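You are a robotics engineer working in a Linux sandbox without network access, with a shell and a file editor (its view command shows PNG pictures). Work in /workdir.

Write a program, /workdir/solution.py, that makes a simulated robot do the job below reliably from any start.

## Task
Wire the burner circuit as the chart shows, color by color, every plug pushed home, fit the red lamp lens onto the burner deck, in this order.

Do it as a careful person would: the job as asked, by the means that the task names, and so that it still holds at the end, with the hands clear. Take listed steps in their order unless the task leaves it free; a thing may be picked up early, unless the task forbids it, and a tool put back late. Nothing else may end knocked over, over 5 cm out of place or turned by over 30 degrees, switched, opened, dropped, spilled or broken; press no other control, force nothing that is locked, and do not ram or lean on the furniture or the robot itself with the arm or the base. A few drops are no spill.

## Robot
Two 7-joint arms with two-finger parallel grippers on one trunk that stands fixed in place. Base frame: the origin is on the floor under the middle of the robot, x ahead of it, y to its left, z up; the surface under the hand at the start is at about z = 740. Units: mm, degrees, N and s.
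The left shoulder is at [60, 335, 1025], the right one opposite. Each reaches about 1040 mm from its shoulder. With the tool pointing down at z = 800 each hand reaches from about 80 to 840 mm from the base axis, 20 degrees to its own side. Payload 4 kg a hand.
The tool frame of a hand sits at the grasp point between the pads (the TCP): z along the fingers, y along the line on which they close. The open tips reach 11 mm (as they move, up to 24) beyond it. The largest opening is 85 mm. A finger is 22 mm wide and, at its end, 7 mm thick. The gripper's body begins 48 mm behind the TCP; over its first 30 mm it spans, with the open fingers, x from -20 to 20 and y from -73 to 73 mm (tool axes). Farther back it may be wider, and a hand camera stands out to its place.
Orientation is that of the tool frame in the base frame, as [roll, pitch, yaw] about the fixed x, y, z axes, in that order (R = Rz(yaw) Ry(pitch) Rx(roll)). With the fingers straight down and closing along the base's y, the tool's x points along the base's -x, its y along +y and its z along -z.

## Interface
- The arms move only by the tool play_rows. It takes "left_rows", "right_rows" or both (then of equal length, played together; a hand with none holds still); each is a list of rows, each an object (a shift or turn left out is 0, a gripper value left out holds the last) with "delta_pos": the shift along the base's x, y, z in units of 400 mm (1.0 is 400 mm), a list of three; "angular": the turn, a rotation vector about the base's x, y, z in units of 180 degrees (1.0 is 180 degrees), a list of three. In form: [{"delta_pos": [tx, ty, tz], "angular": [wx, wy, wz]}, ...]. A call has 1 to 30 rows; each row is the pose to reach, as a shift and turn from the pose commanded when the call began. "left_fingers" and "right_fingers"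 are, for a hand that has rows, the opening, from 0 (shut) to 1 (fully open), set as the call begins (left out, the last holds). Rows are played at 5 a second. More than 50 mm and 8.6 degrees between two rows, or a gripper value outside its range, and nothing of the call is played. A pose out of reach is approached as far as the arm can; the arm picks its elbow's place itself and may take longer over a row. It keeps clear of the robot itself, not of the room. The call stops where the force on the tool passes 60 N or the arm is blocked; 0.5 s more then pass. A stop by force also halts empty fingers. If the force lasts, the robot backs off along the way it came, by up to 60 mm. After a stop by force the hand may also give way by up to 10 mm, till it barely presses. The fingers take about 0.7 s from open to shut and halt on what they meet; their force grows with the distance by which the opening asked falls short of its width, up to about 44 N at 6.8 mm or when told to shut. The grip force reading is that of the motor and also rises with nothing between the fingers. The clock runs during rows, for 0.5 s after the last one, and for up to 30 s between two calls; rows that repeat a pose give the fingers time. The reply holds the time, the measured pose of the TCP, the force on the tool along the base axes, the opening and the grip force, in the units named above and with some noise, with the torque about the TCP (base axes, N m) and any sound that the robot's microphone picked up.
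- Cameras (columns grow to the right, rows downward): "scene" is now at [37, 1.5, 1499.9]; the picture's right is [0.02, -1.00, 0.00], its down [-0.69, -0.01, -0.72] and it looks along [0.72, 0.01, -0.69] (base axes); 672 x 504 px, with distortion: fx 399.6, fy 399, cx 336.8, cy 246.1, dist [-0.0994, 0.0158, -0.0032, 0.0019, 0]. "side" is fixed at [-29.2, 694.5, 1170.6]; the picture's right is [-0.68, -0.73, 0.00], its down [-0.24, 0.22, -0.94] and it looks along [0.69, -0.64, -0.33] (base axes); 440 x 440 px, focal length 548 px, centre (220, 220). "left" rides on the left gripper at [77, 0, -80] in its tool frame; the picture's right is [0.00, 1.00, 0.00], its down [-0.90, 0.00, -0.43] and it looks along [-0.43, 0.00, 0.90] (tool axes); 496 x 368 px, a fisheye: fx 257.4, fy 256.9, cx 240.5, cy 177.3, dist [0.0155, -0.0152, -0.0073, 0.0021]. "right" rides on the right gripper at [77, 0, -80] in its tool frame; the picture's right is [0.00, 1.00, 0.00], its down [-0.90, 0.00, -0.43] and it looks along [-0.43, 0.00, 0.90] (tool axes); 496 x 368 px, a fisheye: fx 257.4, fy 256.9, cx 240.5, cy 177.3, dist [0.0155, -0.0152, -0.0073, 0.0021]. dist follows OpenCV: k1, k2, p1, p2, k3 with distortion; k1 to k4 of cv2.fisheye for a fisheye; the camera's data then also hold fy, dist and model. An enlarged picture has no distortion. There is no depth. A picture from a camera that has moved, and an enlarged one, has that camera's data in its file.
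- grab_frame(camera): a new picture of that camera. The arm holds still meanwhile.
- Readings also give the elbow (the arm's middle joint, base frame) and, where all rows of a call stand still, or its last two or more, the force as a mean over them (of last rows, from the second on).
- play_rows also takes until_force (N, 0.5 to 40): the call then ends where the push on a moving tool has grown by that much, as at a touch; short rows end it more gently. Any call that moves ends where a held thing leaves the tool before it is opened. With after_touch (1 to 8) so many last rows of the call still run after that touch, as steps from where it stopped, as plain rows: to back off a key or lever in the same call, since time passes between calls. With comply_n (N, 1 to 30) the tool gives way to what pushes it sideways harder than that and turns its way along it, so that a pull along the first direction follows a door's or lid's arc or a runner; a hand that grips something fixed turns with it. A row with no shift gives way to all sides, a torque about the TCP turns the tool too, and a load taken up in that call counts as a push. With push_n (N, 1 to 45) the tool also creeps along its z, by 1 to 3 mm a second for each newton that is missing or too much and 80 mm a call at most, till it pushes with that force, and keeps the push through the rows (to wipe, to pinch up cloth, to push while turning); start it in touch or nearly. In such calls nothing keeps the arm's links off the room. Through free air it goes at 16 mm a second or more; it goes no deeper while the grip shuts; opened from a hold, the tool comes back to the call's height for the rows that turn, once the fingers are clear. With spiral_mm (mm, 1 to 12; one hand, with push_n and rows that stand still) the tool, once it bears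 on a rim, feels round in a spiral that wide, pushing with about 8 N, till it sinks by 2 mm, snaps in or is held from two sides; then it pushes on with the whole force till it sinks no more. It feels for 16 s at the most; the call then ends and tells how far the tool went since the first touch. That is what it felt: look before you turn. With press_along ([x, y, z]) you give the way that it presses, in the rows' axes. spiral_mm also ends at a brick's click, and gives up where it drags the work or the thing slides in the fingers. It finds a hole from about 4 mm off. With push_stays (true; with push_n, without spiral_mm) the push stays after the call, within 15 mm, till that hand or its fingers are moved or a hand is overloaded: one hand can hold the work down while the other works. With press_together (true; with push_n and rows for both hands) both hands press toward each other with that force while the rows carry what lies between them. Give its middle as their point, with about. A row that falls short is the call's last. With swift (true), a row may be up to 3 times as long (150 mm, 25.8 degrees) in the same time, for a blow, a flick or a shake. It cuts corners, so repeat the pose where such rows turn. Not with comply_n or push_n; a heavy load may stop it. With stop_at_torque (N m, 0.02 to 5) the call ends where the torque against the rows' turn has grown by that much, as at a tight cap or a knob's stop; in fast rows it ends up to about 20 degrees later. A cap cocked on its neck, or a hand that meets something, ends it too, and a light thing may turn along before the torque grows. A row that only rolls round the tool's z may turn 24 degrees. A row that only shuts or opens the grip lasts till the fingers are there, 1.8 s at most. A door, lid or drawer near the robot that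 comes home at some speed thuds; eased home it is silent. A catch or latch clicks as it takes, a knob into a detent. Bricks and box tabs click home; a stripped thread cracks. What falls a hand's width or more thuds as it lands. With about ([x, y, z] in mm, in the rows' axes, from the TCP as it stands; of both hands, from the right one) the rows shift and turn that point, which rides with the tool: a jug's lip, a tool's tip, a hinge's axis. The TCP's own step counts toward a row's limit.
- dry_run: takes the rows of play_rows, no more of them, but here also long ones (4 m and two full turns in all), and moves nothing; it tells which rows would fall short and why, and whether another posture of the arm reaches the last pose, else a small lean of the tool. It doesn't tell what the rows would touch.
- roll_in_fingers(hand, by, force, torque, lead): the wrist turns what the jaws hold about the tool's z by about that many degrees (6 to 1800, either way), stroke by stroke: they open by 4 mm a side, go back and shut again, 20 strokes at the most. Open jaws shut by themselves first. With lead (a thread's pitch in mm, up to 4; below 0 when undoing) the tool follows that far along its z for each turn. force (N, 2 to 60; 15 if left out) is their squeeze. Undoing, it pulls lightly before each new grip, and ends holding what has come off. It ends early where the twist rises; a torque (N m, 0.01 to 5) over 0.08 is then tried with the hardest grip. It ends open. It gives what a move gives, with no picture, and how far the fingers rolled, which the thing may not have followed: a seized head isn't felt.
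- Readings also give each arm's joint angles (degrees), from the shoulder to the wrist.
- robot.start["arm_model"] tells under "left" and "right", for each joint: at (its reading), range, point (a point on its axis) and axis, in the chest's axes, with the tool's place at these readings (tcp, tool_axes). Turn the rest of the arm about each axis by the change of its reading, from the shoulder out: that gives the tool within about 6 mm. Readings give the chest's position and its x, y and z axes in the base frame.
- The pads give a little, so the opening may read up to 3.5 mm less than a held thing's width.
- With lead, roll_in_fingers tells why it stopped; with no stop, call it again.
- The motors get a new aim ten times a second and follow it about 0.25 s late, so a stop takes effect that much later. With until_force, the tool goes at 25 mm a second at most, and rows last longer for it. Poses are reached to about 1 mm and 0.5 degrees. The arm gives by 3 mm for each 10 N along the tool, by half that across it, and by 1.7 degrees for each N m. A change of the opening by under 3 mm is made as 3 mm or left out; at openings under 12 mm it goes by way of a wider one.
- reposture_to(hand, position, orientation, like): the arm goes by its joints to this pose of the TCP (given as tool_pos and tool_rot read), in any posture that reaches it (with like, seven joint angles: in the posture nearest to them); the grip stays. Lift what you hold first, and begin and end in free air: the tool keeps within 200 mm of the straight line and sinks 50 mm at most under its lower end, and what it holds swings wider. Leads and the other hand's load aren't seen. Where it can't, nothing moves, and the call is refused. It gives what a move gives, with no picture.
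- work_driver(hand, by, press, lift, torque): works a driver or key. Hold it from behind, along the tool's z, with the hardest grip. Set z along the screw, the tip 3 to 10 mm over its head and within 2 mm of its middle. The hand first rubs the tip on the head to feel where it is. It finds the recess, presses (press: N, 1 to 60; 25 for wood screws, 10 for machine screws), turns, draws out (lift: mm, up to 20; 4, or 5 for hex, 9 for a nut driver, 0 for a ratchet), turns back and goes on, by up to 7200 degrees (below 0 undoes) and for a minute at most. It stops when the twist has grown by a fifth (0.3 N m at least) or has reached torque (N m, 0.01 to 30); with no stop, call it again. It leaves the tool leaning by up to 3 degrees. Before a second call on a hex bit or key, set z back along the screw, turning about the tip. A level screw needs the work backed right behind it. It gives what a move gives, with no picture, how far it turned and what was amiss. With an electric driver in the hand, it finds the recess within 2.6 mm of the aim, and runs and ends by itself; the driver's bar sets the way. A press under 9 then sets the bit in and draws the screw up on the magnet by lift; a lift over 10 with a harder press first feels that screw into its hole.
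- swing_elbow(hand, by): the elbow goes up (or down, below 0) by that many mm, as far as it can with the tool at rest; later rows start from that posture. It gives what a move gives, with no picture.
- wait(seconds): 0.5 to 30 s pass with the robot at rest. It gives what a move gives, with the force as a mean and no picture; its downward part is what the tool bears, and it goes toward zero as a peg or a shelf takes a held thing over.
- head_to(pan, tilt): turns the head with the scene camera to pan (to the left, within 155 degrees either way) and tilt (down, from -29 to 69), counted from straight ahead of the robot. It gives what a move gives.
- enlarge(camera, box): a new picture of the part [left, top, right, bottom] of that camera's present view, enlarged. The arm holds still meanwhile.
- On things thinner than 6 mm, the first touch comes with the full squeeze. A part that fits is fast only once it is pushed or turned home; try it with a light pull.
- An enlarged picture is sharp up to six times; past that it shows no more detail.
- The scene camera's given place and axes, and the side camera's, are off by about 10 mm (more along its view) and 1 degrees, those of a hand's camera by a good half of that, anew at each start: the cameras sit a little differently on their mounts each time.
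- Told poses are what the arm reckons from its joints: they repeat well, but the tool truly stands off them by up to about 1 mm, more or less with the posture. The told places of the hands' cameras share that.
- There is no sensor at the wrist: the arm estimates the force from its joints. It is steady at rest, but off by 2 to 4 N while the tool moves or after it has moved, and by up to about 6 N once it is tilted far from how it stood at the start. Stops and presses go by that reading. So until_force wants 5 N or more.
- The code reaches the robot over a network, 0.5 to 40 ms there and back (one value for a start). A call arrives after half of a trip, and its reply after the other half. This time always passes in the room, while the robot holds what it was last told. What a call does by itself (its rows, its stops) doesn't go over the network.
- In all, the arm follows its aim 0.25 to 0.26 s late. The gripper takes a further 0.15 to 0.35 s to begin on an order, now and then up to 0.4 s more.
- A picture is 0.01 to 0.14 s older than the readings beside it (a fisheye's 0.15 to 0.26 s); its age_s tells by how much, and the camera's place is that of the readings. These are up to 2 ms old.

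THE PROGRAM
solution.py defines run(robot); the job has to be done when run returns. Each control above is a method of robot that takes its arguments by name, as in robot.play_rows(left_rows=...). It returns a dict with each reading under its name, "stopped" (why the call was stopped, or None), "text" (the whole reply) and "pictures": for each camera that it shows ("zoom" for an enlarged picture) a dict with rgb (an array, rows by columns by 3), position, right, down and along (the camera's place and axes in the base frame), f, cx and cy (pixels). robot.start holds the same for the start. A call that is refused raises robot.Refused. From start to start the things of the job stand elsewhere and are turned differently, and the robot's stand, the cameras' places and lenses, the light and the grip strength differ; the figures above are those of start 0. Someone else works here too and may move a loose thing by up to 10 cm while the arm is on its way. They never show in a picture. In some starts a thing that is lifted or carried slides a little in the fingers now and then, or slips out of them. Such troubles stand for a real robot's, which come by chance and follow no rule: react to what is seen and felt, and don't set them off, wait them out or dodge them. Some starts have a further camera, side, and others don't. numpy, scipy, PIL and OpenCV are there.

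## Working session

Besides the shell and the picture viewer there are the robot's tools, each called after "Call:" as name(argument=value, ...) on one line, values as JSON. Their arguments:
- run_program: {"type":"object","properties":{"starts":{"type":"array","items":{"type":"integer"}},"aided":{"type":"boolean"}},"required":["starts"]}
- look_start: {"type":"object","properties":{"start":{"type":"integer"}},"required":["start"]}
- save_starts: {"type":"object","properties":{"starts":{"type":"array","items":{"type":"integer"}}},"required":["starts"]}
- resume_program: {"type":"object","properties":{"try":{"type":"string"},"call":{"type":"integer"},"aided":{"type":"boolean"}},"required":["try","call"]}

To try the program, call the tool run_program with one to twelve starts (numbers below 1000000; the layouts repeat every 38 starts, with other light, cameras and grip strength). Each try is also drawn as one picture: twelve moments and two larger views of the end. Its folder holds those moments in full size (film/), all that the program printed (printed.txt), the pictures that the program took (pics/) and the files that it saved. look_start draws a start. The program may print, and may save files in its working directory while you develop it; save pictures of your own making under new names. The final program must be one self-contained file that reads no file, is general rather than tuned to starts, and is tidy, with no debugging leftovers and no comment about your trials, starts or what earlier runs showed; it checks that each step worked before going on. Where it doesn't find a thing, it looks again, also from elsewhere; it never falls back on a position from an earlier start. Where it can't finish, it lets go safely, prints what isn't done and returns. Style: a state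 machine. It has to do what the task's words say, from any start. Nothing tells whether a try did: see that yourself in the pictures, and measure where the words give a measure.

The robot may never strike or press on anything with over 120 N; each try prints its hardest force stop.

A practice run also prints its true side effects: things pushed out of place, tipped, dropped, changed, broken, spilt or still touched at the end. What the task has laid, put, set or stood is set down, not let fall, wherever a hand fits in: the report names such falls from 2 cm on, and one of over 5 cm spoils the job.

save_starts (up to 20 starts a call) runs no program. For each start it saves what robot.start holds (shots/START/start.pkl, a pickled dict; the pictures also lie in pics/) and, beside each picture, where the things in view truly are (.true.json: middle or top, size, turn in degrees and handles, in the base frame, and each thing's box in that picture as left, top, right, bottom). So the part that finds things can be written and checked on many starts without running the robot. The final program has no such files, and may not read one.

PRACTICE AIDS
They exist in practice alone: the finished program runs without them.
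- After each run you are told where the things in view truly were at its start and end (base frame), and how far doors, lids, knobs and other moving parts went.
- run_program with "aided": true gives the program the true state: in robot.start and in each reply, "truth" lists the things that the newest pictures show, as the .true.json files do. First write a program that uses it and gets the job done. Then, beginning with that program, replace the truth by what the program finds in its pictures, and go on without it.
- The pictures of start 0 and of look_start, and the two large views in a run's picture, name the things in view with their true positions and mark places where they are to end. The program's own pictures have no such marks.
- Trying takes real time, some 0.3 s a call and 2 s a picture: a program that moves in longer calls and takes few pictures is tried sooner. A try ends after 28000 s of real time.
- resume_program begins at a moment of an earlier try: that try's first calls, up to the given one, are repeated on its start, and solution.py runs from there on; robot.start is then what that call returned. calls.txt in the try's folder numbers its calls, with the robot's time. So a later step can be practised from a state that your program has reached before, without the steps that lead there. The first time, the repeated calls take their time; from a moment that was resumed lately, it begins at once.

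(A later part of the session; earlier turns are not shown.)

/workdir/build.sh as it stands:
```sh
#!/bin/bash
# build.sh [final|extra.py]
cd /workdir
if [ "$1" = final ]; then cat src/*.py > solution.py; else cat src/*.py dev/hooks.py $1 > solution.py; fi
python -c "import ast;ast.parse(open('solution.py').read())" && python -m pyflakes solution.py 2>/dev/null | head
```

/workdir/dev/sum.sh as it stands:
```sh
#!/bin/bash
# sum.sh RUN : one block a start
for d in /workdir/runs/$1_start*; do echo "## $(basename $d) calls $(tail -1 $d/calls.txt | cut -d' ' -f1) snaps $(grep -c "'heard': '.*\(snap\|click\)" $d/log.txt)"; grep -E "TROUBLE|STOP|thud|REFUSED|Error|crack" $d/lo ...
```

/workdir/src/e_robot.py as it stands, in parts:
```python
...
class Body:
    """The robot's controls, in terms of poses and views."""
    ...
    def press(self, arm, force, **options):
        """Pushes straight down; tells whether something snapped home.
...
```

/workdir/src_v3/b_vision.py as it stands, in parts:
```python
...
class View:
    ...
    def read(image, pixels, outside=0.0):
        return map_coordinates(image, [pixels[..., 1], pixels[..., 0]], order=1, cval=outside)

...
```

Call:
run_program(starts=[7], aided=true)

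```text
start 7: the program ran to its end; ended at 953 s after 283 calls; force stops 0; side effects: none; picture: runs/027_start7/film.png
truly, at the start (base frame, mm): black wire middle [703.0, 424.0, 743.0]; black bullet plug middle [727.0, 336.0, 745.0], turned -152.0 degrees; black bullet plug middle [766.0, 357.0, 745.0], turned 33.0 degrees; red wire middle [610.0, 475.0, 744.0]; red bullet plug middle [642.0, 397.0, 746.0], turned -176.0 degrees; red bullet plug middle [671.0, 404.0, 745.0], turned -151.0 degrees; orange wire middle [553.0, 460.0, 744.0]; orange bullet plug middle [540.0, 365.0, 745.0], turned 5.0 degrees; orange bullet plug middle [583.0, 378.0, 745.0], turned -175.0 degrees; yellow wire middle [701.0, -284.0, 743.0]; yellow bullet plug middle [675.0, -196.0, 745.0], turned 6.0 degrees; yellow bullet plug middle [719.0, -194.0, 745.0], turned 6.0 degrees; blue wire middle [498.0, -196.0, 743.0]; blue bullet plug middle [525.0, -109.0, 745.0], turned 133.0 degrees; blue bullet plug middle [562.0, -131.0, 745.0], turned -20.0 degrees; burner deck middle [648.0, 95.0, 764.0], turned -90.0 degrees
truly, at the end (base frame, mm): black wire middle [703.0, 424.0, 743.0]; black bullet plug middle [727.0, 336.0, 745.0], turned -152.0 degrees; black bullet plug middle [766.0, 357.0, 745.0], turned 33.0 degrees; red wire middle [610.0, 475.0, 744.0]; red bullet plug middle [642.0, 397.0, 746.0], turned -176.0 degrees; red bullet plug middle [671.0, 404.0, 745.0], turned -151.0 degrees; orange wire middle [553.0, 460.0, 744.0]; orange bullet plug middle [540.0, 365.0, 745.0], turned 5.0 degrees; orange bullet plug middle [583.0, 378.0, 745.0], turned -175.0 degrees; yellow wire middle [701.0, -284.0, 743.0]; yellow bullet plug middle [675.0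, -196.0, 745.0], turned 6.0 degrees; yellow bullet plug middle [719.0, -194.0, 745.0], turned 6.0 degrees; blue wire middle [498.0, -196.0, 743.0]; blue bullet plug middle [525.0, -109.0, 745.0], turned 133.0 degrees; blue bullet plug middle [562.0, -131.0, 745.0], turned -20.0 degrees; burner deck middle [648.0, 95.0, 764.0], turned -90.0 degrees
```

```bash
cd /workdir; grep -c CASE runs/027_start7/log.txt; grep -B4 -A3 -E "REFUSED|reach|False" runs/027_start7/log.txt | cut -c1-230 | head -80; grep " swin " runs/027_start7/log.txt | head -8 | cut -c1-200
```

```text
30
  #16 68s swin L[405.5 164.1 860.2] F[-0.  3.  0.] w22.0 sw42 q[-17  43 -66 113  48  57 141]   
  #31 113s swin R[ 515.7 -233.1  849.8] F[-2. -0.  1.] w22.0 sw76 q[-28  70 -88  97  70  86 -77]   
  #34 119s swin R[ 514.9 -233.   860. ] F[-1.  1.  1.] w22.0 sw30 q[-16  42 -45  97  35  56 -51]   
  #40 142s swin R[ 699.9 -326.4  850.1] F[-1.  0. -1.] w22.0 sw71 q[-21  73 -76  53  67  90 148]   
  #43 148s swin R[ 700.1 -325.7  860.3] F[-0. -0. -0.] w22.0 sw48 q[-18  64 -53  53  46  81 155]   
  #52 171s swin L[511.  205.8 859.9] F[1. 2. 0.] w22.0 sw31 q[-13  42 -46  97  36  57 114]   
  #58 190s swin L[678.4 106.6 849.9] F[ 2.  1. -0.] w22.0 sw58 q[  2  69 -62  47  55  85  73]   
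  #61 196s swin L[678.3 106.7 860.1] F[2. 2. 0.] w22.0 sw27 q[ 10  60 -29  47  26  77  84]   
```

```bash
cd /workdir && ls runs | tail -3 && grep -n "push_from_behind\|def place_elbow\|def has_way" src/*.py && cat > dev/x_behind.py <<'EOF'
# test: the friction push is too weak; the push from behind goes on after the snap to find where it slips
_push = Body.push
def _weak(self, arm, forces):
    if forces == (18, 28): return _push(self, arm, (11,))
    snapped = [self.press(arm, f) for f in (7, 18, 28, 37, 45)]
    self.press(arm, 2)
    return any(snapped)
Body.push = _weak
EOF
./build.sh dev/x_behind.py
```

```text
025_start7
026_start7
027_start7
src/e_robot.py:51:    def has_way(self, pose):
src/e_robot.py:183:    def place_elbow(self, arm, goal, tolerance):
src/f_job.py:581:            snapped = body.push(arm, (18, 28)) or self.push_from_behind(arm, seat, fit)
src/f_job.py:586:    def push_from_behind(self, arm, seat, fit):
```

Call:
run_program(starts=[9,31], aided=true)

```text
start 9: the program ran to its end; ended at 987 s after 669 calls; force stops 0; side effects: none; picture: runs/028_start9/film.png
truly, at the start (base frame, mm): black wire middle [655.0, 314.0, 743.0]; black bullet plug middle [694.0, 231.0, 745.0], turned -146.0 degrees; black bullet plug middle [728.0, 259.0, 745.0], turned 44.0 degrees; red wire middle [474.0, 185.0, 743.0]; red bullet plug middle [419.0, 112.0, 745.0], turned -175.0 degrees; red bullet plug middle [462.0, 116.0, 745.0], turned 6.0 degrees; orange wire middle [425.0, 296.0, 743.0]; orange bullet plug middle [460.0, 212.0, 745.0], turned 43.0 degrees; orange bullet plug middle [495.0, 238.0, 745.0], turned -144.0 degrees; yellow wire middle [642.0, -404.0, 744.0]; yellow bullet plug middle [667.0, -319.0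, 746.0], turned -6.0 degrees; yellow bullet plug middle [708.0, -336.0, 745.0], turned -32.0 degrees; blue wire middle [585.0, -403.0, 744.0]; blue bullet plug middle [569.0, -310.0, 745.0], turned 177.0 degrees; blue bullet plug middle [608.0, -319.0, 745.0], turned 178.0 degrees; burner deck middle [598.0, -55.0, 764.0], turned -90.0 degrees
truly, at the end (base frame, mm): black wire middle [640.0, 56.0, 800.0]; black bullet plug middle [624.0, 95.0, 788.0], turned -170.0 degrees; black bullet plug middle [598.0, 31.0, 791.0], turned 112.0 degrees; red wire middle [605.0, 46.0, 812.0]; red bullet plug middle [578.0, 95.0, 787.0], turned 146.0 degrees; red bullet plug middle [564.0, 31.0, 791.0], turned 57.0 degrees; orange wire middle [665.0, 19.0, 800.0]; orange bullet plug middle [598.0, 3.0, 791.0], turned -119.0 degrees; orange bullet plug middle [657.0, -23.0, 787.0], turned 112.0 degrees; yellow wire middle [651.0, -45.0, 818.0]; yellow bullet plug middle [619.0, -83.0, 787.0], turned -6.0 degrees; yellow bullet plug middle [598.0, -25.0, 791.0], turned 108.0 degrees; blue wire middle [618.0, -40.0, 827.0]; blue bullet plug middle [585.0, -83.0, 787.0], turned -6.0 degrees; blue bullet plug middle [564.0, -25.0, 791.0], turned 103.0 degrees; burner deck middle [598.0, -55.0, 764.0], turned -90.0 degrees

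start 31: the program ran to its end; ended at 995 s after 670 calls; force stops 0; side effects: none; picture: runs/028_start31/film.png
truly, at the start (base frame, mm): black wire middle [594.0, 422.0, 743.0]; black bullet plug middle [545.0, 345.0, 745.0], turned 153.0 degrees; black bullet plug middle [586.0, 331.0, 745.0], turned -15.0 degrees; red wire middle [424.0, 400.0, 743.0]; red bullet plug middle [438.0, 310.0, 745.0], turned -161.0 degrees; red bullet plug middle [479.0, 327.0, 745.0], turned 32.0 degrees; orange wire middle [315.0, 303.0, 743.0]; orange bullet plug middle [345.0, 217.0, 745.0], turned 40.0 degrees; orange bullet plug middle [382.0, 242.0, 745.0], turned 36.0 degrees; yellow wire middle [618.0, -267.0, 743.0]; yellow bullet plug middle [598.0, -177.0, 745.0], turned 2.0 degrees; yellow bullet plug middle [642.0, -178.0, 745.0], turned 3.0 degrees; blue wire middle [367.0, -298.0, 743.0]; blue bullet plug middle [368.0, -206.0, 745.0], turned 149.0 degrees; blue bullet plug middle [411.0, -218.0, 745.0], turned -4.0 degrees; burner deck middle [498.0, 45.0, 764.0], turned -90.0 degrees
truly, at the end (base frame, mm): black wire middle [554.0, 154.0, 816.0]; black bullet plug middle [524.0, 195.0, 787.0], turned -121.0 degrees; black bullet plug middle [498.0, 131.0, 791.0], turned 107.0 degrees; red wire middle [516.0, 161.0, 822.0]; red bullet plug middle [478.0, 195.0, 787.0], turned -115.0 degrees; red bullet plug middle [464.0, 131.0, 791.0], turned 108.0 degrees; orange wire middle [553.0, 119.0, 805.0]; orange bullet plug middle [498.0, 103.0, 791.0], turned -117.0 degrees; orange bullet plug middle [557.0, 77.0, 787.0], turned 112.0 degrees; yellow wire middle [549.0, 54.0, 812.0]; yellow bullet plug middle [519.0, 17.0, 788.0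], turned -3.0 degrees; yellow bullet plug middle [498.0, 75.0, 791.0], turned 106.0 degrees; blue wire middle [518.0, 62.0, 828.0]; blue bullet plug middle [485.0, 17.0, 787.0], turned -21.0 degrees; blue bullet plug middle [464.0, 75.0, 791.0], turned 105.0 degrees; burner deck middle [498.0, 45.0, 764.0], turned -90.0 degrees
```

```bash
cd /workdir; dev/sum.sh 028 170 8; for s in 9 31; do python - <<EOF
import re
L=open('/workdir/runs/028_start$s/log.txt').read().split('\n')
row=''
for l in L:
    m=re.search(r"'push_n': (\d+)",l)
    if l.startswith('==') and row: print(row); row=''
    if m:
        r=re.search(r'REL\[([^\]]*)\]',l); w=re.search(r' w([\d.]+)',l).group(1); z=re.search(r'[LR]\[([^\]]*)\]',l).group(1).split()[-1]
        row+=' %s:%s/w%s%s'%(m.group(1),r.group(1).split()[-1] if r else z,w,'*' if 'snap' in l else '')
EOF
done; grep -h "reach" runs/028_start*/log.txt | cut -c1-250
```

```text
## 028_start31 calls 670 snaps 11
## 028_start9 calls 669 snaps 11
 7:4.3/w10.6 11:0.1/w10.6* 2:0.1/w10.6
 7:8.9/w10.3 11:5.4/w10.3 2:5.4/w10.3 7:21.4/w6.8 18:20.6/w6.8 28:16./w6.8* 37:15.9/w6.8 45:15.8/w6.8 2:15.8/w6.8
 7:8.7/w10.6 11:5.4/w10.6 2:5.4/w10.6 7:23.7/w3.0 18:22.6/w3.4 28:19.5/w4.2 37:15.3/w4.2* 45:14.3/w4.6 2:17.1/w3.0
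 7:8.7/w10.3 11:5.1/w10.3 2:5.1/w10.3 7:20.9/w7.2 18:20.1/w6.8 28:19.1/w6.8 37:14.6/w7.2* 45:14.5/w7.2 2:14.5/w7.2
 7:5.1/w10.6 11:1.3/w10.6* 2:1.1/w10.6
 7:4.7/w10.3 11:3.7/w10.3 2:3.7/w10.3 7:18.8/w7.2 18:14.2/w7.2* 28:14.1/w7.2 37:14.1/w7.2 45:14./w7.2 2:14.1/w7.2
 7:10.1/w10.3 11:6.2/w10.3 2:6.2/w10.3 7:22.5/w6.8 18:21.5/w6.8 28:17.1/w6.8* 37:17.1/w6.8 45:17./w6.8 2:16.9/w6.8
 7:4.9/w10.6 11:3.9/w10.6 2:4./w10.6 7:21.4/w3.0 18:20.3/w3.4 28:14.9/w4.2* 37:14.2/w4.2 45:13.9/w4.6 2:16.3/w3.0
 7:6.4/w10.3 11:5.4/w10.3 2:5.4/w10.3 7:22.7/w6.1 18:18.1/w6.1* 28:18.1/w6.1 37:18.2/w6.1 45:17.9/w6.5 2:17.8/w6.1
 7:5.8/w10.6 11:5.4/w10.6 2:5.3/w10.6 7:22.9/w3.0 18:22.1/w3.4 28:21.1/w4.2 37:15./w4.2* 45:14.7/w4.6 2:15.7/w3.4
 7:1.4/w16.0 11:1.3/w16.0 2:2.4/w16.0 7:14.2/w0.0 18:13.9/w0.0 28:13./w0.0* 37:13./w0.0 45:13./w0.0 2:13.2/w0.0
 7:9.1/w10.8 11:4.8/w10.8 2:4.7/w10.8 7:23.9/w3.2 18:23.3/w3.5 28:17.1/w4.0* 37:16.6/w4.0 45:15.8/w4.5 2:18./w3.2
 7:5./w10.0 11:3.7/w10.0 2:3.7/w10.0 7:19.3/w7.5 18:15.1/w7.5* 28:15.1/w7.5 37:15.1/w7.5 45:15.3/w7.5 2:15.2/w7.2
 7:9.4/w10.8 11:5.4/w10.8 2:5.3/w10.8 7:23.1/w3.2 18:22.4/w3.5 28:20.3/w3.5 37:14.9/w4.0* 45:14.2/w4.5 2:17.5/w2.8
 7:8.8/w10.0 11:5.2/w10.0 2:5.1/w10.0 7:21.5/w6.8 18:21./w6.8 28:19.8/w6.8 37:19.6/w6.8 45:14./w7.2* 2:14./w7.2
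 7:9.2/w10.8 11:5.1/w10.8 2:5.1/w10.8 7:23.3/w6.0 18:17.4/w6.0* 28:17.4/w6.0 37:17.4/w6.0 45:12.6/w6.5 2:12.9/w6.5
 7:5.1/w10.5 11:4.4/w10.5 2:4.5/w10.5 7:20.3/w7.5 18:19./w7.5 28:15.2/w7.5* 37:15.2/w7.5 45:15.1/w7.5 2:15.1/w7.5
 7:7.8/w10.5 11:4.6/w10.5 2:4.7/w10.5 7:23.5/w6.5 18:18.5/w6.5* 28:18.5/w6.5 37:18.5/w6.5 45:18.4/w6.5 2:21.7/w2.5
 7:5.3/w10.8 11:0.5/w10.8* 2:0.3/w10.8
 7:9.7/w10.0 11:6.1/w10.0 2:6./w10.0 7:22.7/w7.5 18:21./w7.5 28:16.4/w7.5* 37:16.4/w7.5 45:16.3/w7.5 2:16.1/w7.5
 7:4.2/w10.8 11:-0.5/w10.8* 2:-0.6/w10.8
 7:1.7/w15.5 11:1.6/w15.5 2:1.8/w15.5 7:15.9/w0.0 18:15.3/w0.0 28:15.2/w0.0 37:14.8/w0.0* 45:14.7/w0.0 2:15./w0.0
```

```bash
cd /workdir && cat build.sh && wc -l src/*.py && cat src/a_head.py && cat src/f_job.py
```

```text
#!/bin/bash
# build.sh [final|extra.py]
cd /workdir
if [ "$1" = final ]; then cat src/*.py > solution.py; else cat src/*.py dev/hooks.py $1 > solution.py; fi
python -c "import ast;ast.parse(open('solution.py').read())" && python -m pyflakes solution.py 2>/dev/null | head
  148 src/a_head.py
  362 src/b_vision.py
  126 src/c_deck.py
  258 src/e_robot.py
  869 src/f_job.py
 1763 total
"""Wires the burner circuit colour by colour and presses the red lens onto the lamp.

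Each wire is lifted by one plug so that the other hangs pin down. The free hand takes that one,
then the hands change parts, so that both plugs end up held the right way for their sockets.
Plugs, sockets, lens and lamp are located by fitting their shapes to enlarged pictures.

Units: mm, degrees, N. Places are in the base frame unless a name says otherwise.
"""
from collections import Counter, namedtuple
from dataclasses import dataclass
from functools import cached_property

import cv2
import numpy as np
from scipy.ndimage import map_coordinates
from scipy.optimize import least_squares
from scipy.spatial import ConvexHull
from scipy.spatial.transform import Rotation

# The chart: colour, socket for the left hand, socket for the right hand.
CHART = (
    ("black", "supply L1", "switch L1"),
    ("red", "supply L2", "switch L2"),
    ("orange", "switch P", "lamp P"),
    ("yellow", "switch H1", "element H1"),
    ("blue", "switch H2", "element H2"),
)
HUES = {"red": (3, 11), "orange": (27, 9), "yellow": (52, 10), "blue": (220, 18), "wood": (38, 12)}

# The deck, from the middle of its foot: x toward its back, y toward the supply, z up.
SOCKETS = {
    "supply L1": (26, 150, 38.5), "supply L2": (-20, 150, 38.5),
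    "switch L1": (0, 86, 42.5), "switch L2": (-34, 86, 42.5), "switch P": (0, 58, 42.5),
    "switch H1": (0, 30, 42.5), "switch H2": (-34, 30, 42.5), "lamp P": (59, 32, 38.5),
    "element H1": (21, -28, 38.5), "element H2": (-13, -28, 38.5),
}
LAMP = (54.5, 70.1, 38.0)
LAMP_HEIGHT = 11.0
DECK_HALF = (95, 195)
TABLE_Z = 740.0
# The corners of the free table round the deck, in the deck's frame.
WORK_AREA = ((-255, -485), (300, 440))

# A plug, along its axis from the shoulder toward the pin.
PIN_LENGTH, PIN_RADIUS, TIP_RADIUS = 13.7, 1.72, 0.9
BODY_LENGTH, BODY_RADIUS = 24.2, 5.4
TAPER_LENGTH, TAIL_RADIUS = 8.0, 3.2

# The lens: distance from its rim and radius there.
LENS_RINGS = ((0.0, 8.0), (14.0, 8.0), (17.0, 5.0))
LENS_MIDDLE = -8.0

FINGER_TIP = 24.2
FINGER_HALF = 11.0
FULL_OPENING = 85.0


# ---------------------------------------------------------------- geometry

def vec(*values):
    return np.array(values, float)


UP = vec(0, 0, 1)


def unit(v):
    return v / np.linalg.norm(v, axis=-1, keepdims=True)


def length(v):
    return float(np.linalg.norm(v))


def turn(axes, degrees):
    return Rotation.from_euler(axes, degrees, degrees=True).as_matrix()


def spin(rotation_vector):
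    return Rotation.from_rotvec(rotation_vector, degrees=True).as_matrix()


def heading(azimuth):
    angle = np.radians(azimuth)
    return np.stack([np.cos(angle), np.sin(angle), np.zeros_like(angle)], -1)


def azimuth_of(v):
    return float(np.degrees(np.arctan2(v[1], v[0])) % 360)


def angle_between(a, b):
    return float(np.degrees(np.arccos(np.clip(unit(a) @ unit(b), -1, 1))))


def align(a, b):
    """The smallest rotation that takes direction a to direction b."""
    axis = np.cross(a, b)
    return np.eye(3) if length(axis) < 1e-9 else spin(unit(axis) * angle_between(a, b))


def crosswise(direction):
    """Two unit vectors at right angles to a direction and to each other."""
    return np.linalg.svd(direction[None])[2][1:]


def attitude(azimuth, lean=0.0):
    """Tool axes with the fingers down, the camera toward azimuth and the wrist leaning that way."""
    return turn("z", azimuth - 180) @ turn("y", -lean) @ np.diag([-1.0, 1.0, -1.0])


def grid(*axes):
    return np.stack(np.meshgrid(*axes, indexing="ij"), -1).reshape(-1, len(axes)).astype(float)


def ramp(value, low, high):
    return np.clip((value - low) / (high - low), 0, 1)


@dataclass
class Frame:
    """A place and three axes (columns)."""
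    origin: np.ndarray
    axes: np.ndarray

    def outer(self, local):
        return np.asarray(local, float) @ self.axes.T + self.origin

    def inner(self, point):
        return (np.asarray(point, float) - self.origin) @ self.axes


@dataclass
class Part:
    """A plug or the lens: the middle of its shoulder or rim, the way it is pushed home, how well it was seen."""
    face: np.ndarray
    axis: np.ndarray
    score: float = 0.0

    def at(self, along):
        return self.face + self.axis * along

    def into(self, frame):
        return Part(frame.inner(self.face), self.axis @ frame.axes, self.score)

    def out_of(self, frame):
        return Part(frame.outer(self.face), frame.axes @ self.axis, self.score)



# ---------------------------------------------------------------- holds

LEAN = 35
LENS_LEAN = 24
TURN_OVER = 68
HANG_HEIGHT = 1080
HANG_DROP = 220
# Ways to hold a hanging wire, tried in turn: by how much the wrist is twisted inward and raised.
HANG_WAYS = ((0, 0), (0, 18), (25, 18), (-12, 8))
# Toward which side of the deck the wrist leans over a socket, so that the hand clears the plugs already in.
LEAN_TOWARD = {"supply L1": 145, "supply L2": 145, "switch P": 190, "switch H1": 180, "switch H2": 175}

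# Heights over its seat at which a part first meets it and at which it rests on the catch. Then where the
# fingers' lowest edge goes for a push on the part's back: how high, and how far beside its axis.
Fit = namedtuple("Fit", "entry catch back aside")
PLUG_FIT = Fit(PIN_LENGTH, 3.7, 27.5, 5.0)
LENS_FIT = Fit(LAMP_HEIGHT, 1.7, 21.5, 0.0)


def holding(plug, azimuth):
    """The tool pose that holds a plug just behind its shoulder, with the pin ahead of the fingers.

    Where the pin points toward the hand, the wrist leans further, to keep off the wire.
    """
    tilt = align(-UP, plug.axis)
    axes = tilt @ attitude(azimuth, np.clip(LEAN + 86 - angle_between(plug.axis, heading(azimuth)), LEAN, 43))
    corner = plug.at(-5) + tilt @ heading(azimuth) * 5
    return Frame(corner - axes @ vec(FINGER_HALF, 0, FINGER_TIP), axes)


USUAL_HOLD = Part(np.zeros(3), -UP).into(holding(Part(np.zeros(3), -UP), 180))


def drawn_off(pose):
    """The pose to which open fingers go from a hold, so that they come off the wire."""
    return Frame(pose.origin + (unit(pose.axes[:, 0] * [1, 1, 0]) - pose.axes[:, 2]) * 50, pose.axes)


def catching_azimuth(arm, plug):
    """The azimuth, nearest to the arm's own, from which it takes a hanging plug without folding up."""
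    azimuths = arm.azimuth - arm.side * np.arange(0, 31, 5)
    return next((azimuth for azimuth in azimuths if arm.stretch(holding(plug, azimuth)) > 280), azimuths[-1])


def lens_attitude(azimuth, lean=LENS_LEAN):
    """Tool axes with the wrist leaning toward azimuth and the camera high on the other side."""
    return attitude(azimuth + 180, -lean)


def holding_lens(lens, azimuth):
    """The tool pose that holds the standing lens by its wall, with the rim ahead of the fingers."""
    axes = lens_attitude(azimuth)
    corner = lens.face + UP * 3 + heading(azimuth) * 7
    return Frame(corner - axes @ vec(-FINGER_HALF, 0, FINGER_TIP), axes)


def presenting(held, place, axes):
    """The tool pose, near these axes, that puts a held part's face at a place and turns it straight down."""
    axes = align(axes @ held.axis, -UP) @ axes
    return Frame(place - axes @ held.face, axes)


def fingertips(pose, half_width):
    """Points round the fingers' ends."""
    return pose.outer(grid((-FINGER_HALF, FINGER_HALF), np.linspace(-half_width, half_width, 4), (FINGER_TIP,)))


def well_held(held):
    """Whether a plug lies in the fingers so that it can be pushed home."""
    body = held.face - held.axis * np.arange(0.5, BODY_LENGTH)[:, None]
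    pinched = np.sum((abs(body[:, 0]) < FINGER_HALF) & (body[:, 2] < FINGER_TIP))
    proud = (held.face - vec(FINGER_HALF, 0, FINGER_TIP)) @ held.axis
    return pinched >= 9 and proud > 1.2 and 20 < np.degrees(np.arctan2(held.axis[0], held.axis[2])) < 47


def lens_well_held(held):
    """Whether the lens lies in the fingers so that it can be pushed home."""
    proud = (held.face - vec(-FINGER_HALF, 0, FINGER_TIP)) @ held.axis
    return 0.5 < proud < 8 and 12 < np.degrees(np.arctan2(-held.axis[0], held.axis[2])) < 38


def clutter(view, points):
    """The share of the points that lie on something other than the bare table."""
    return float(np.max([view.sample(view.paint(colour), points, 1.0) for colour in ("black", *HUES)], 0).mean())


# ---------------------------------------------------------------- the job

# Places on the table, in the deck's frame, to look at from afar and from near by.
FAR_LOOKS = ((0, 310), (0, -310), (-170, 0))
NEAR_LOOKS = ((0, 300), (0, -300), (-180, 270), (-180, -270), (-180, 0), (160, 300), (160, -300), (0, 0))
PATIENCE = 14


class Job:
    """The state machine: each state is a method that gives the next state."""

    def __init__(self, robot):
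        self.body = Body(robot)
        self.deck = None
        self.calibrated = False
        self.seated = set()
        self.lens_fitted = False
        self.leads = []
        self.tried = []
        self.target = None
        self.holder = None
        self.failed = None
        self.failures = Counter()

    # -- progress and places

    @property
    def wires(self):
        """The wires that are still to be done, in their order."""
        return [wire for wire in CHART if not self.seated.issuperset(wire[1:])]

    @property
    def half_plugged(self):
        return bool(self.wires) and not self.seated.isdisjoint(self.wires[0][1:])

    @property
    def busy(self):
        return [arm for arm in self.body.arms if arm.held is not None]

    @property
    def colour(self):
        return self.wires[0][0] if self.wires else "red"

    @property
    def thing(self):
        return f"{self.colour} plug" if self.wires else "lens"

    @property
    def outline(self):
        return plug_outline if self.wires else lens_outline

    def socket_name(self, arm):
        return self.wires[0][1 if arm.side > 0 else 2]

    def socket(self, arm):
        return self.deck.outer(SOCKETS[self.socket_name(arm)])

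    def lean_over(self, arm, held):
        """Toward which azimuth the wrist leans over the arm's socket; further inward if the arm would fold up."""
        usual = LEAN_TOWARD.get(self.socket_name(arm), arm.azimuth) + azimuth_of(self.deck.axes[:, 0])
        for azimuth in usual + arm.side * np.arange(0, 56, 5):
            pose = presenting(held, self.socket(arm), attitude(azimuth, LEAN))
            if min(arm.stretch(pose), arm.stretch(drawn_off(pose))) > 262:
                break
        return azimuth

    def room(self, points):
        """How far the points are outside the deck's outline."""
        return np.max(abs(self.deck.inner(points)[..., :2]) - DECK_HALF, axis=-1)

    def in_reach(self, points):
        """Which points are over the table and not behind the deck, where the chart stands."""
        local = self.deck.inner(points)[..., :2]
        behind = (local[..., 0] > DECK_HALF[0] + 30) & (abs(local[..., 1]) < DECK_HALF[1] - 30)
        return np.all((local > WORK_AREA[0]) & (local < WORK_AREA[1]), -1) & ~behind

    def bench(self, arm, height):
        """The place in front of the deck, on an arm's side, where the hands pass the wire between them."""
        x, y, _ = self.deck.origin
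        return vec(max(x - 170, 370), np.clip(y + 140 * arm.side, -180, 180), height)

    def hanging_pose(self, arm):
        """The pose in which the wire arches away from the hand's camera and hangs over the bench."""
        twist, raised = HANG_WAYS[self.failures["catch_plug"] % len(HANG_WAYS)]
        azimuth = arm.azimuth + arm.side * twist
        axes = attitude(azimuth, (12 if arm.upright else 30) - raised)
        return Frame(self.bench(arm, HANG_HEIGHT) + heading(azimuth) * 55 - axes[:, 2] * 22, axes)

    # -- small moves

    def rise(self, arm, height):
        if arm.aim.origin[2] < height - 10:
            high = vec(*arm.aim.origin[:2], height)
            self.body.play({arm: arm.eased(Frame(high, arm.aim.axes), high, 722)}, step=25)

    def hover(self, arm, pose, opening):
        """Brings a hand from high over the table down to a pose."""
        if not arm.has_way(pose):
            high = vec(*pose.origin[:2], max(arm.aim.origin[2], 900))
            self.body.travel(arm, arm.eased(Frame(high, pose.axes), high), pose)
        self.body.play({arm: Frame(pose.origin + UP * 40, pose.axes)}, step=25, opening=opening)
        self.body.place_elbow(arm, pose, 20)
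        self.body.move({arm: pose}, step=5, rest=2, until_force=10)

    def park(self, arm):
        pose = Frame(vec(380, 440 * arm.side, 1020), attitude(180 + 10 * arm.side, 25))
        if not arm.near(pose):
            self.rise(arm, 960)
            self.body.travel(arm, pose)

    def stand_aside(self, arm):
        """Takes an empty hand up and out of the other's way, with its camera on the deck."""
        x, y, z = self.deck.outer((-130, 50 + 230 * arm.side, 230))
        pose = Frame(vec(max(x, 420), y, z), attitude(arm.azimuth, LEAN))
        self.rise(arm, z - 10)
        if angle_between(arm.aim.axes[:, 0], pose.axes[:, 0]) > 100:
            self.body.travel(arm, pose)
        else:
            self.body.play({arm: pose})

    def let_go(self, arm, opening):
        self.body.grip(arm, opening)
        arm.held = None
        self.body.play({arm: drawn_off(arm.aim)}, step=15)

    def set_down(self, arm, place, trail=0.0):
        """Lowers what a hand holds onto a place, coming from trail mm to its side, and leaves it there."""
        body, axes = self.body, arm.aim.axes
        low = vec(*place[:2], self.deck.origin[2] + 10)
        self.rise(arm, 900)
        body.play({arm: Frame(vec(low[0], low[1] + trail, arm.aim.origin[2]), axes)}, step=25)
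        body.play({arm: Frame(low + UP * 70, axes)}, step=20)
        body.play({arm: Frame(low, axes)}, step=3, until_force=6)
        self.let_go(arm, 40)

    def clear_place(self):
        """The barest patch of table in front of the deck."""
        middle = self.deck.outer((-175, 0, 0))
        self.body.turn_head(middle)
        view = self.body.look("scene", middle, 260)
        patch = grid(np.arange(-48, 49, 3), np.arange(-90, 91, 3), (0,))
        places = self.deck.outer(grid((-170,), np.arange(-160, 161, 20), (0,)))
        return min(places, key=lambda place: clutter(view, place + patch) + length(place - middle) / 1e5)

    def check_holds(self):
        """Raises Trouble if a part has left a hand."""
        if any(arm.opening < 5 for arm in self.busy):
            raise Trouble(f"the {self.thing} slipped out")

    def promise(self, part):
        """How well a part was seen, less something for each time that the hand went there in vain."""
< truncated lines 400-699 >
...f arm in busy and well_held(arm.held) else USUAL_HOLD,
                                 middle + vec(0, 48 * arm.side, 0), attitude(arm.azimuth, LEAN)) for arm in body.arms}
        body.move({arm: Frame(vec(*arm.aim.origin[:2], goals[arm].origin[2]), arm.aim.axes) for arm in body.arms},
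                  step=25)
        body.move(goals, step=25, rest=3)
        self.check_holds()
        for arm in busy:
            self.measure_held(arm)
        for arm in busy:
            if not well_held(arm.held):
                arm.upright = False
                raise Trouble(f"the {self.thing} lies badly in the fingers")
        return self.insert_plug

    # -- into the sockets

    def come_over(self, arm, pose):
        """Brings a hand down to a pose at its socket, while the other waits beside it or stands aside."""
        body, other = self.body, self.body.other(arm)
        if other.held is None:
            self.stand_aside(other)
        for shift in (vec(-30, 0, 90), vec(0, 0, 0)):
            goals = {arm: Frame(pose.origin + shift, pose.axes)}
            if other.held is not None:
                beside = self.socket(arm) + vec(-30, 150 * other.side, 90 + shift[2] / 4)
                goals[other] = presenting(USUAL_HOLD, beside, attitude(other.azimuth, LEAN))
            body.move(goals, step=25, rest=2)
            self.check_holds()

    def push_home(self, arm, seat, fit):
        """Feels the held part onto its seat and pushes till it snaps."""
        body = self.body

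        def entered():
            return (arm.held.out_of(arm.tool).face - seat)[2] < fit.entry - 3.5

        snapped = body.press(arm, 7)
        if not entered():
            snapped = body.press(arm, 9, spiral_mm=3)
        if snapped or not entered():
            body.press(arm, 2)
        else:
            snapped = body.push(arm, (18, 28)) or self.push_from_behind(arm, seat, fit)
        if not snapped:
            body.play({arm: arm.shifted(UP * 30)}, step=6)
            raise Trouble(f"the {self.thing} did not go home")

    def push_from_behind(self, arm, seat, fit):
        """Pushes a part that stands in its seat on its back, where the fingers cannot slide along it.

        Tells whether it snapped home; if not, the fingers hold it as before.
        """
        body, loose = self.body, arm.opening + 7
        hold = presenting(arm.held, seat + UP * fit.catch, arm.aim.axes)
        edge = min(fingertips(hold, 0), key=lambda point: point[2])
        back = seat + UP * fit.back - unit(hold.axes[:, 2] * [1, 1, 0]) * fit.aside

        def take(pose):
            body.grip(arm, loose)
            body.play({arm: pose}, step=4, rest=1)
            body.grip(arm, 0)

        take(Frame(hold.origin + back - edge, hold.axes))
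        if body.push(arm, (7, 28, 45)):
            return True
        take(hold)
        return False

    def insert_plug(self):
        body, arm = self.body, self.busy[0]
        socket, axes = self.socket(arm), attitude(self.lean_over(arm, arm.held), LEAN)
        self.come_over(arm, presenting(arm.held, socket + UP * 28, axes))
        view = body.look(arm.name, socket + UP * 22, 55)
        self.check_unmoved(arm, view, (0, -BODY_LENGTH))
        shift = socket_shift(view, self.deck, socket)
        socket = socket + (0 if shift is None else shift)
        pose = presenting(arm.held, socket + UP * (PIN_LENGTH + 2), axes)
        body.move({arm: pose}, step=6, rest=1)
        body.settle(arm, pose)
        self.push_home(arm, socket, PLUG_FIT)
        self.seated.add(self.socket_name(arm))
        self.let_go(arm, 20)
        self.stand_aside(arm)
        return self.insert_plug if self.busy else self.check_work

    def unplug(self):
        """Pulls the wire's one seated plug out again, so that the other can be taken anew."""
        body = self.body
        arm = next(arm for arm in body.arms if self.socket_name(arm) in self.seated)
        other = body.other(arm)
        plug, azimuth = Part(self.socket(arm), -UP), self.lean_over(arm, USUAL_HOLD)
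        pose = holding(plug, azimuth)
        self.stand_aside(arm)
        body.grip(arm, 22)
        self.come_over(arm, Frame(pose.origin + heading(azimuth) * 28 + UP * 14, pose.axes))
        body.play({arm: pose}, step=4, until_force=12)
        self.close_on(arm, plug)
        body.play({arm: arm.shifted(UP * 40)}, step=3)
        self.seated.discard(self.socket_name(arm))
        body.play({arm: arm.shifted(UP * 70)}, step=15)
        self.check_holds()
        self.holder = arm if other.held is None else other
        return self.hang_wire if other.held is None else self.change_over

    def check_work(self):
        """Looks from three sides whether all that has been fitted is still in its place."""
        body = self.body
        middle = self.deck.outer((10, 60, 50))
        for arm in body.arms:
            self.stand_aside(arm)
        body.turn_head(middle)
        views = [body.look(name, middle, 115) for name in ("scene", "left", "right")]

        def shows(colour, foot, height):
            points = self.deck.outer(foot + grid((0,), (0,), np.arange(3, height, 2)))
            return max(view.sample(view.paint(colour), points).mean() for view in views) > 0.35

        empty = Counter(name for view in views for name in find_sockets(view, self.deck, 2.0, 0.8))
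        out = {name for colour, *names in CHART for name in names
               if name in self.seated and (empty[name] >= 2 or not shows(colour, SOCKETS[name], 28))}
        if out:
            self.seated -= out
            raise Trouble(f"no plug is in {' and '.join(sorted(out))} any more")
        if self.lens_fitted and not shows("red", LAMP, 16):
            self.lens_fitted = False
            raise Trouble("the lens is not on the lamp any more")
        self.failures.clear()
        self.tried = []
        return self.find_wire if self.wires else self.finish if self.lens_fitted else self.find_lens

    # -- the lens

    def lens_spots(self, view, near, reach):
        """The spots in a view that may be the lens, leaving out the red plugs."""
        plugs = view.project(self.deck.outer([SOCKETS[name] for name in CHART[1][1:]]) + UP * 16)
        return [spot for spot in lens_spots(view, near, reach) if self.in_reach(spot.face)
                and np.linalg.norm(plugs - view.project(spot.at(LENS_MIDDLE)), axis=1).min() > 22 * view.scale(near)]

    def find_lens(self):
        self.leads = self.scan(self.lens_spots, -LENS_MIDDLE)
        return self.inspect_lens

    def inspect_lens(self):
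        """Looks at the most promising place from two sides."""
        body = self.body
        place, arm = self.next_lead()
        views, places = [], []
        for lean, distance in ((LENS_LEAN, 270), (-15, 260)):
            pose = self.overlooking(arm, place, lens_attitude(arm.azimuth, lean), distance)
            if not views:
                body.travel(arm, pose)
            body.move({arm: pose}, rest=2, opening=30)
            spots = self.lens_spots(body.look(arm.name, place, 130), place, 60 if views else 150)
            if not spots:
                return self.inspect_lens
            place = spots[0].at(LENS_MIDDLE)
            places.append(place)
            views.append(body.look(arm.name, place, 40))
        lens = resting_lens(views, places, self.deck.origin[2])
        if lens is None:
            return self.inspect_lens
        self.holder, self.target = arm, lens
        self.tried.append(lens.face)
        return self.lift_lens if angle_between(lens.axis, -UP) < 20 else self.turn_lens

    def take_lens(self, arm, grasp):
        """Shuts the fingers on the lens, after a last look, in the pose that grasp(lens) gives."""
        body, seen = self.body, self.target
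        pose = grasp(seen)
        self.hover(arm, Frame(pose.origin + UP * 35, pose.axes), 28)
        view = body.look(arm.name, seen.at(LENS_MIDDLE), 30)
        doubt = vec(0.01, 0.01, 0.01) if abs(seen.axis[2]) > 0.5 else vec(0.2, 0.2, 0.02)
        lens = fit_part([view], "red", lens_outline, seen,
                        lambda fit: np.append((fit.axis - seen.axis) / doubt, (fit.face - seen.face)[2] / 0.3))
        if lens.score < 0.5:
            raise Trouble("the lens is not where it was seen")
        body.play({arm: grasp(lens)}, step=4, until_force=8)
        body.grip(arm, 0)
        if not 12 < arm.opening < 18:
            body.grip(arm, 28)
            raise Trouble("the lens was missed")
        held = lens.into(arm.tool)
        arm.held = Part(held.face * [1, 0, 1], unit(held.axis * [1, 0, 1]))

    def free_azimuth(self, grasp):
        """The azimuth at which grasp(lens, azimuth) keeps the fingers off the deck and the arm at ease."""
        def cost(azimuth):
            pose = grasp(self.target, azimuth)
            room, stretch = self.room(fingertips(pose, 22)).min(), self.holder.stretch(pose)
            strain = max(370 - stretch, stretch - 700, 0)
            return np.clip(5 - room, 0, 30) + strain / 30 + abs(azimuth - 180 + 20 * self.holder.side) / 100

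        return min(range(90, 271, 10), key=cost)

    def turn_lens(self):
        """Takes a lens that has fallen over and sets it down turned by a quarter toward standing."""
        body, arm = self.body, self.holder
        lying = abs(self.target.axis[2]) < 0.5

        def grasp(lens, azimuth):
            azimuth = azimuth_of(-lens.axis) if lying else azimuth
            middle = lens.at(LENS_MIDDLE)
            return Frame(middle + heading(azimuth) * 5 + UP * (FINGER_TIP - 6.5), attitude(azimuth))

        azimuth = self.free_azimuth(grasp)
        self.take_lens(arm, lambda lens: grasp(lens, azimuth))
        self.rise(arm, 900)
        self.check_holds()
        place = self.clear_place()
        body.travel(arm, Frame(vec(*place[:2], 900), lens_attitude(180 - 75 * arm.side, TURN_OVER)))
        self.check_holds()
        self.set_down(arm, place)
        self.rise(arm, 900)
        if self.failures["turn_lens"] >= 3:
            raise Trouble("the lens does not stand")
        self.failures["turn_lens"] += 1
        return self.find_lens

    def lift_lens(self):
        azimuth = self.free_azimuth(holding_lens)
        self.take_lens(self.holder, lambda lens: holding_lens(lens, azimuth))
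        return self.fit_lens

    def fit_lens(self):
        body, arm = self.body, self.holder
        other = body.other(arm)
        lamp, axes = self.deck.outer(LAMP), lens_attitude(180 - 12 * arm.side)
        above = lamp + vec(-20, 0, 160)
        self.rise(arm, above[2] + 25)
        self.check_holds()
        self.rise(other, above[2] + 25)
        body.move({arm: presenting(arm.held, above, axes),
                   other: presenting(USUAL_HOLD, above + vec(0, 100 * other.side, 0), attitude(other.azimuth, LEAN))},
                  step=25, rest=3)
        self.check_holds()
        self.measure_held(arm)
        self.stand_aside(other)
        if not lens_well_held(arm.held):
            self.park(other)
            self.set_down(arm, self.clear_place())
            raise Trouble("the lens lies badly in the fingers")

        def over(shift):
            return presenting(arm.held, lamp + UP * (LAMP_HEIGHT + 1.3) + shift, axes)

        # The lens comes down beside the lamp and circles close over it, so that no wire stays under its rim.
        body.move({arm: over(vec(-16, 0, 30))}, step=15)
        self.check_holds()
        body.play({arm: over(vec(-16, 0, 0))}, step=4, until_force=8)
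        for azimuth in (0, 90, 180, 270, 0):
            body.play({arm: over(heading(azimuth) * 4.5)}, step=4)
        body.move({arm: over(0)}, step=4, rest=1)
        body.settle(arm, over(0))
        self.check_holds()
        self.check_unmoved(arm, body.look(arm.name, lamp + UP * 20, 30), (LENS_MIDDLE,))
        self.push_home(arm, lamp, LENS_FIT)
        self.lens_fitted = True
        body.grip(arm, 23)
        arm.held = None
        body.play({arm: arm.shifted(UP * 25)}, step=6)
        body.play({arm: arm.shifted(-arm.aim.axes[:, 2] * 130)}, step=12)
        return self.check_work

    # -- trouble and the end

    def recover(self):
        """Sees what the hands still hold and takes the work up from there; a hold that fails again and again ends."""
        if not self.calibrated:
            return self.survey
        slipped = [arm for arm in self.busy if arm.opening < 5]
        for arm in slipped:
            arm.held = None
        busy = self.busy
        for arm in slipped:
            if arm.opening > 1.5 and not busy and not self.half_plugged:
                self.set_down(arm, self.clear_place(), trail=130 * arm.side)
            self.let_go(arm, 30)
        if not self.wires:
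            return self.check_work if self.lens_fitted else self.fit_lens if busy else self.find_lens
        if busy and self.failures[self.failed] % 3 == 0:
            if self.failed == "insert_plug":
                busy[0].upright = False
            elif len(busy) == 2:
                self.let_go(busy.pop(busy[0].upright), 45)
        flat = [arm for arm in busy if not arm.upright]
        if self.half_plugged:
            return self.measure_plugs if busy and not flat else self.unplug
        if not busy:
            return self.find_wire
        self.holder = (flat or busy)[0]
        return self.hang_wire if len(busy) == 1 else self.change_over if flat else self.measure_plugs

    def give_up(self):
        """Lays down what the hands hold."""
        busy = self.busy
        if len(busy) == 2:
            self.level_hands(self.bench(self.body.right, 900))
            self.let_go(busy.pop(), 45)
        for arm in busy:
            self.park(self.body.other(arm))
            self.set_down(arm, self.deck.outer((-75, -30, 0)) if self.half_plugged else self.clear_place())
        return self.finish

    def finish(self):
        for arm in self.body.arms:
            self.body.grip(arm, 30)
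            self.park(arm)

    def run(self):
        state, best, setbacks = self.survey, 0, 0
        while state is not None:
            try:
                state = state()
            except (Trouble, ValueError, IndexError, cv2.error) as trouble:
                print(trouble)
                self.failed = state.__name__
                self.failures[self.failed] += 1
                setbacks = setbacks + 1 if len(self.seated) <= best else 1
                best = max(best, len(self.seated))
                if setbacks <= PATIENCE:
                    state = self.recover
                else:
                    state = self.give_up if setbacks == PATIENCE + 1 else self.finish if state != self.finish else None
        for colour, first, second in self.wires:
            print(f"not done: the {colour} wire from {first} to {second}")
        if not self.lens_fitted:
            print("not done: the red lens on the lamp")


def run(robot):
    Job(robot).run()
```

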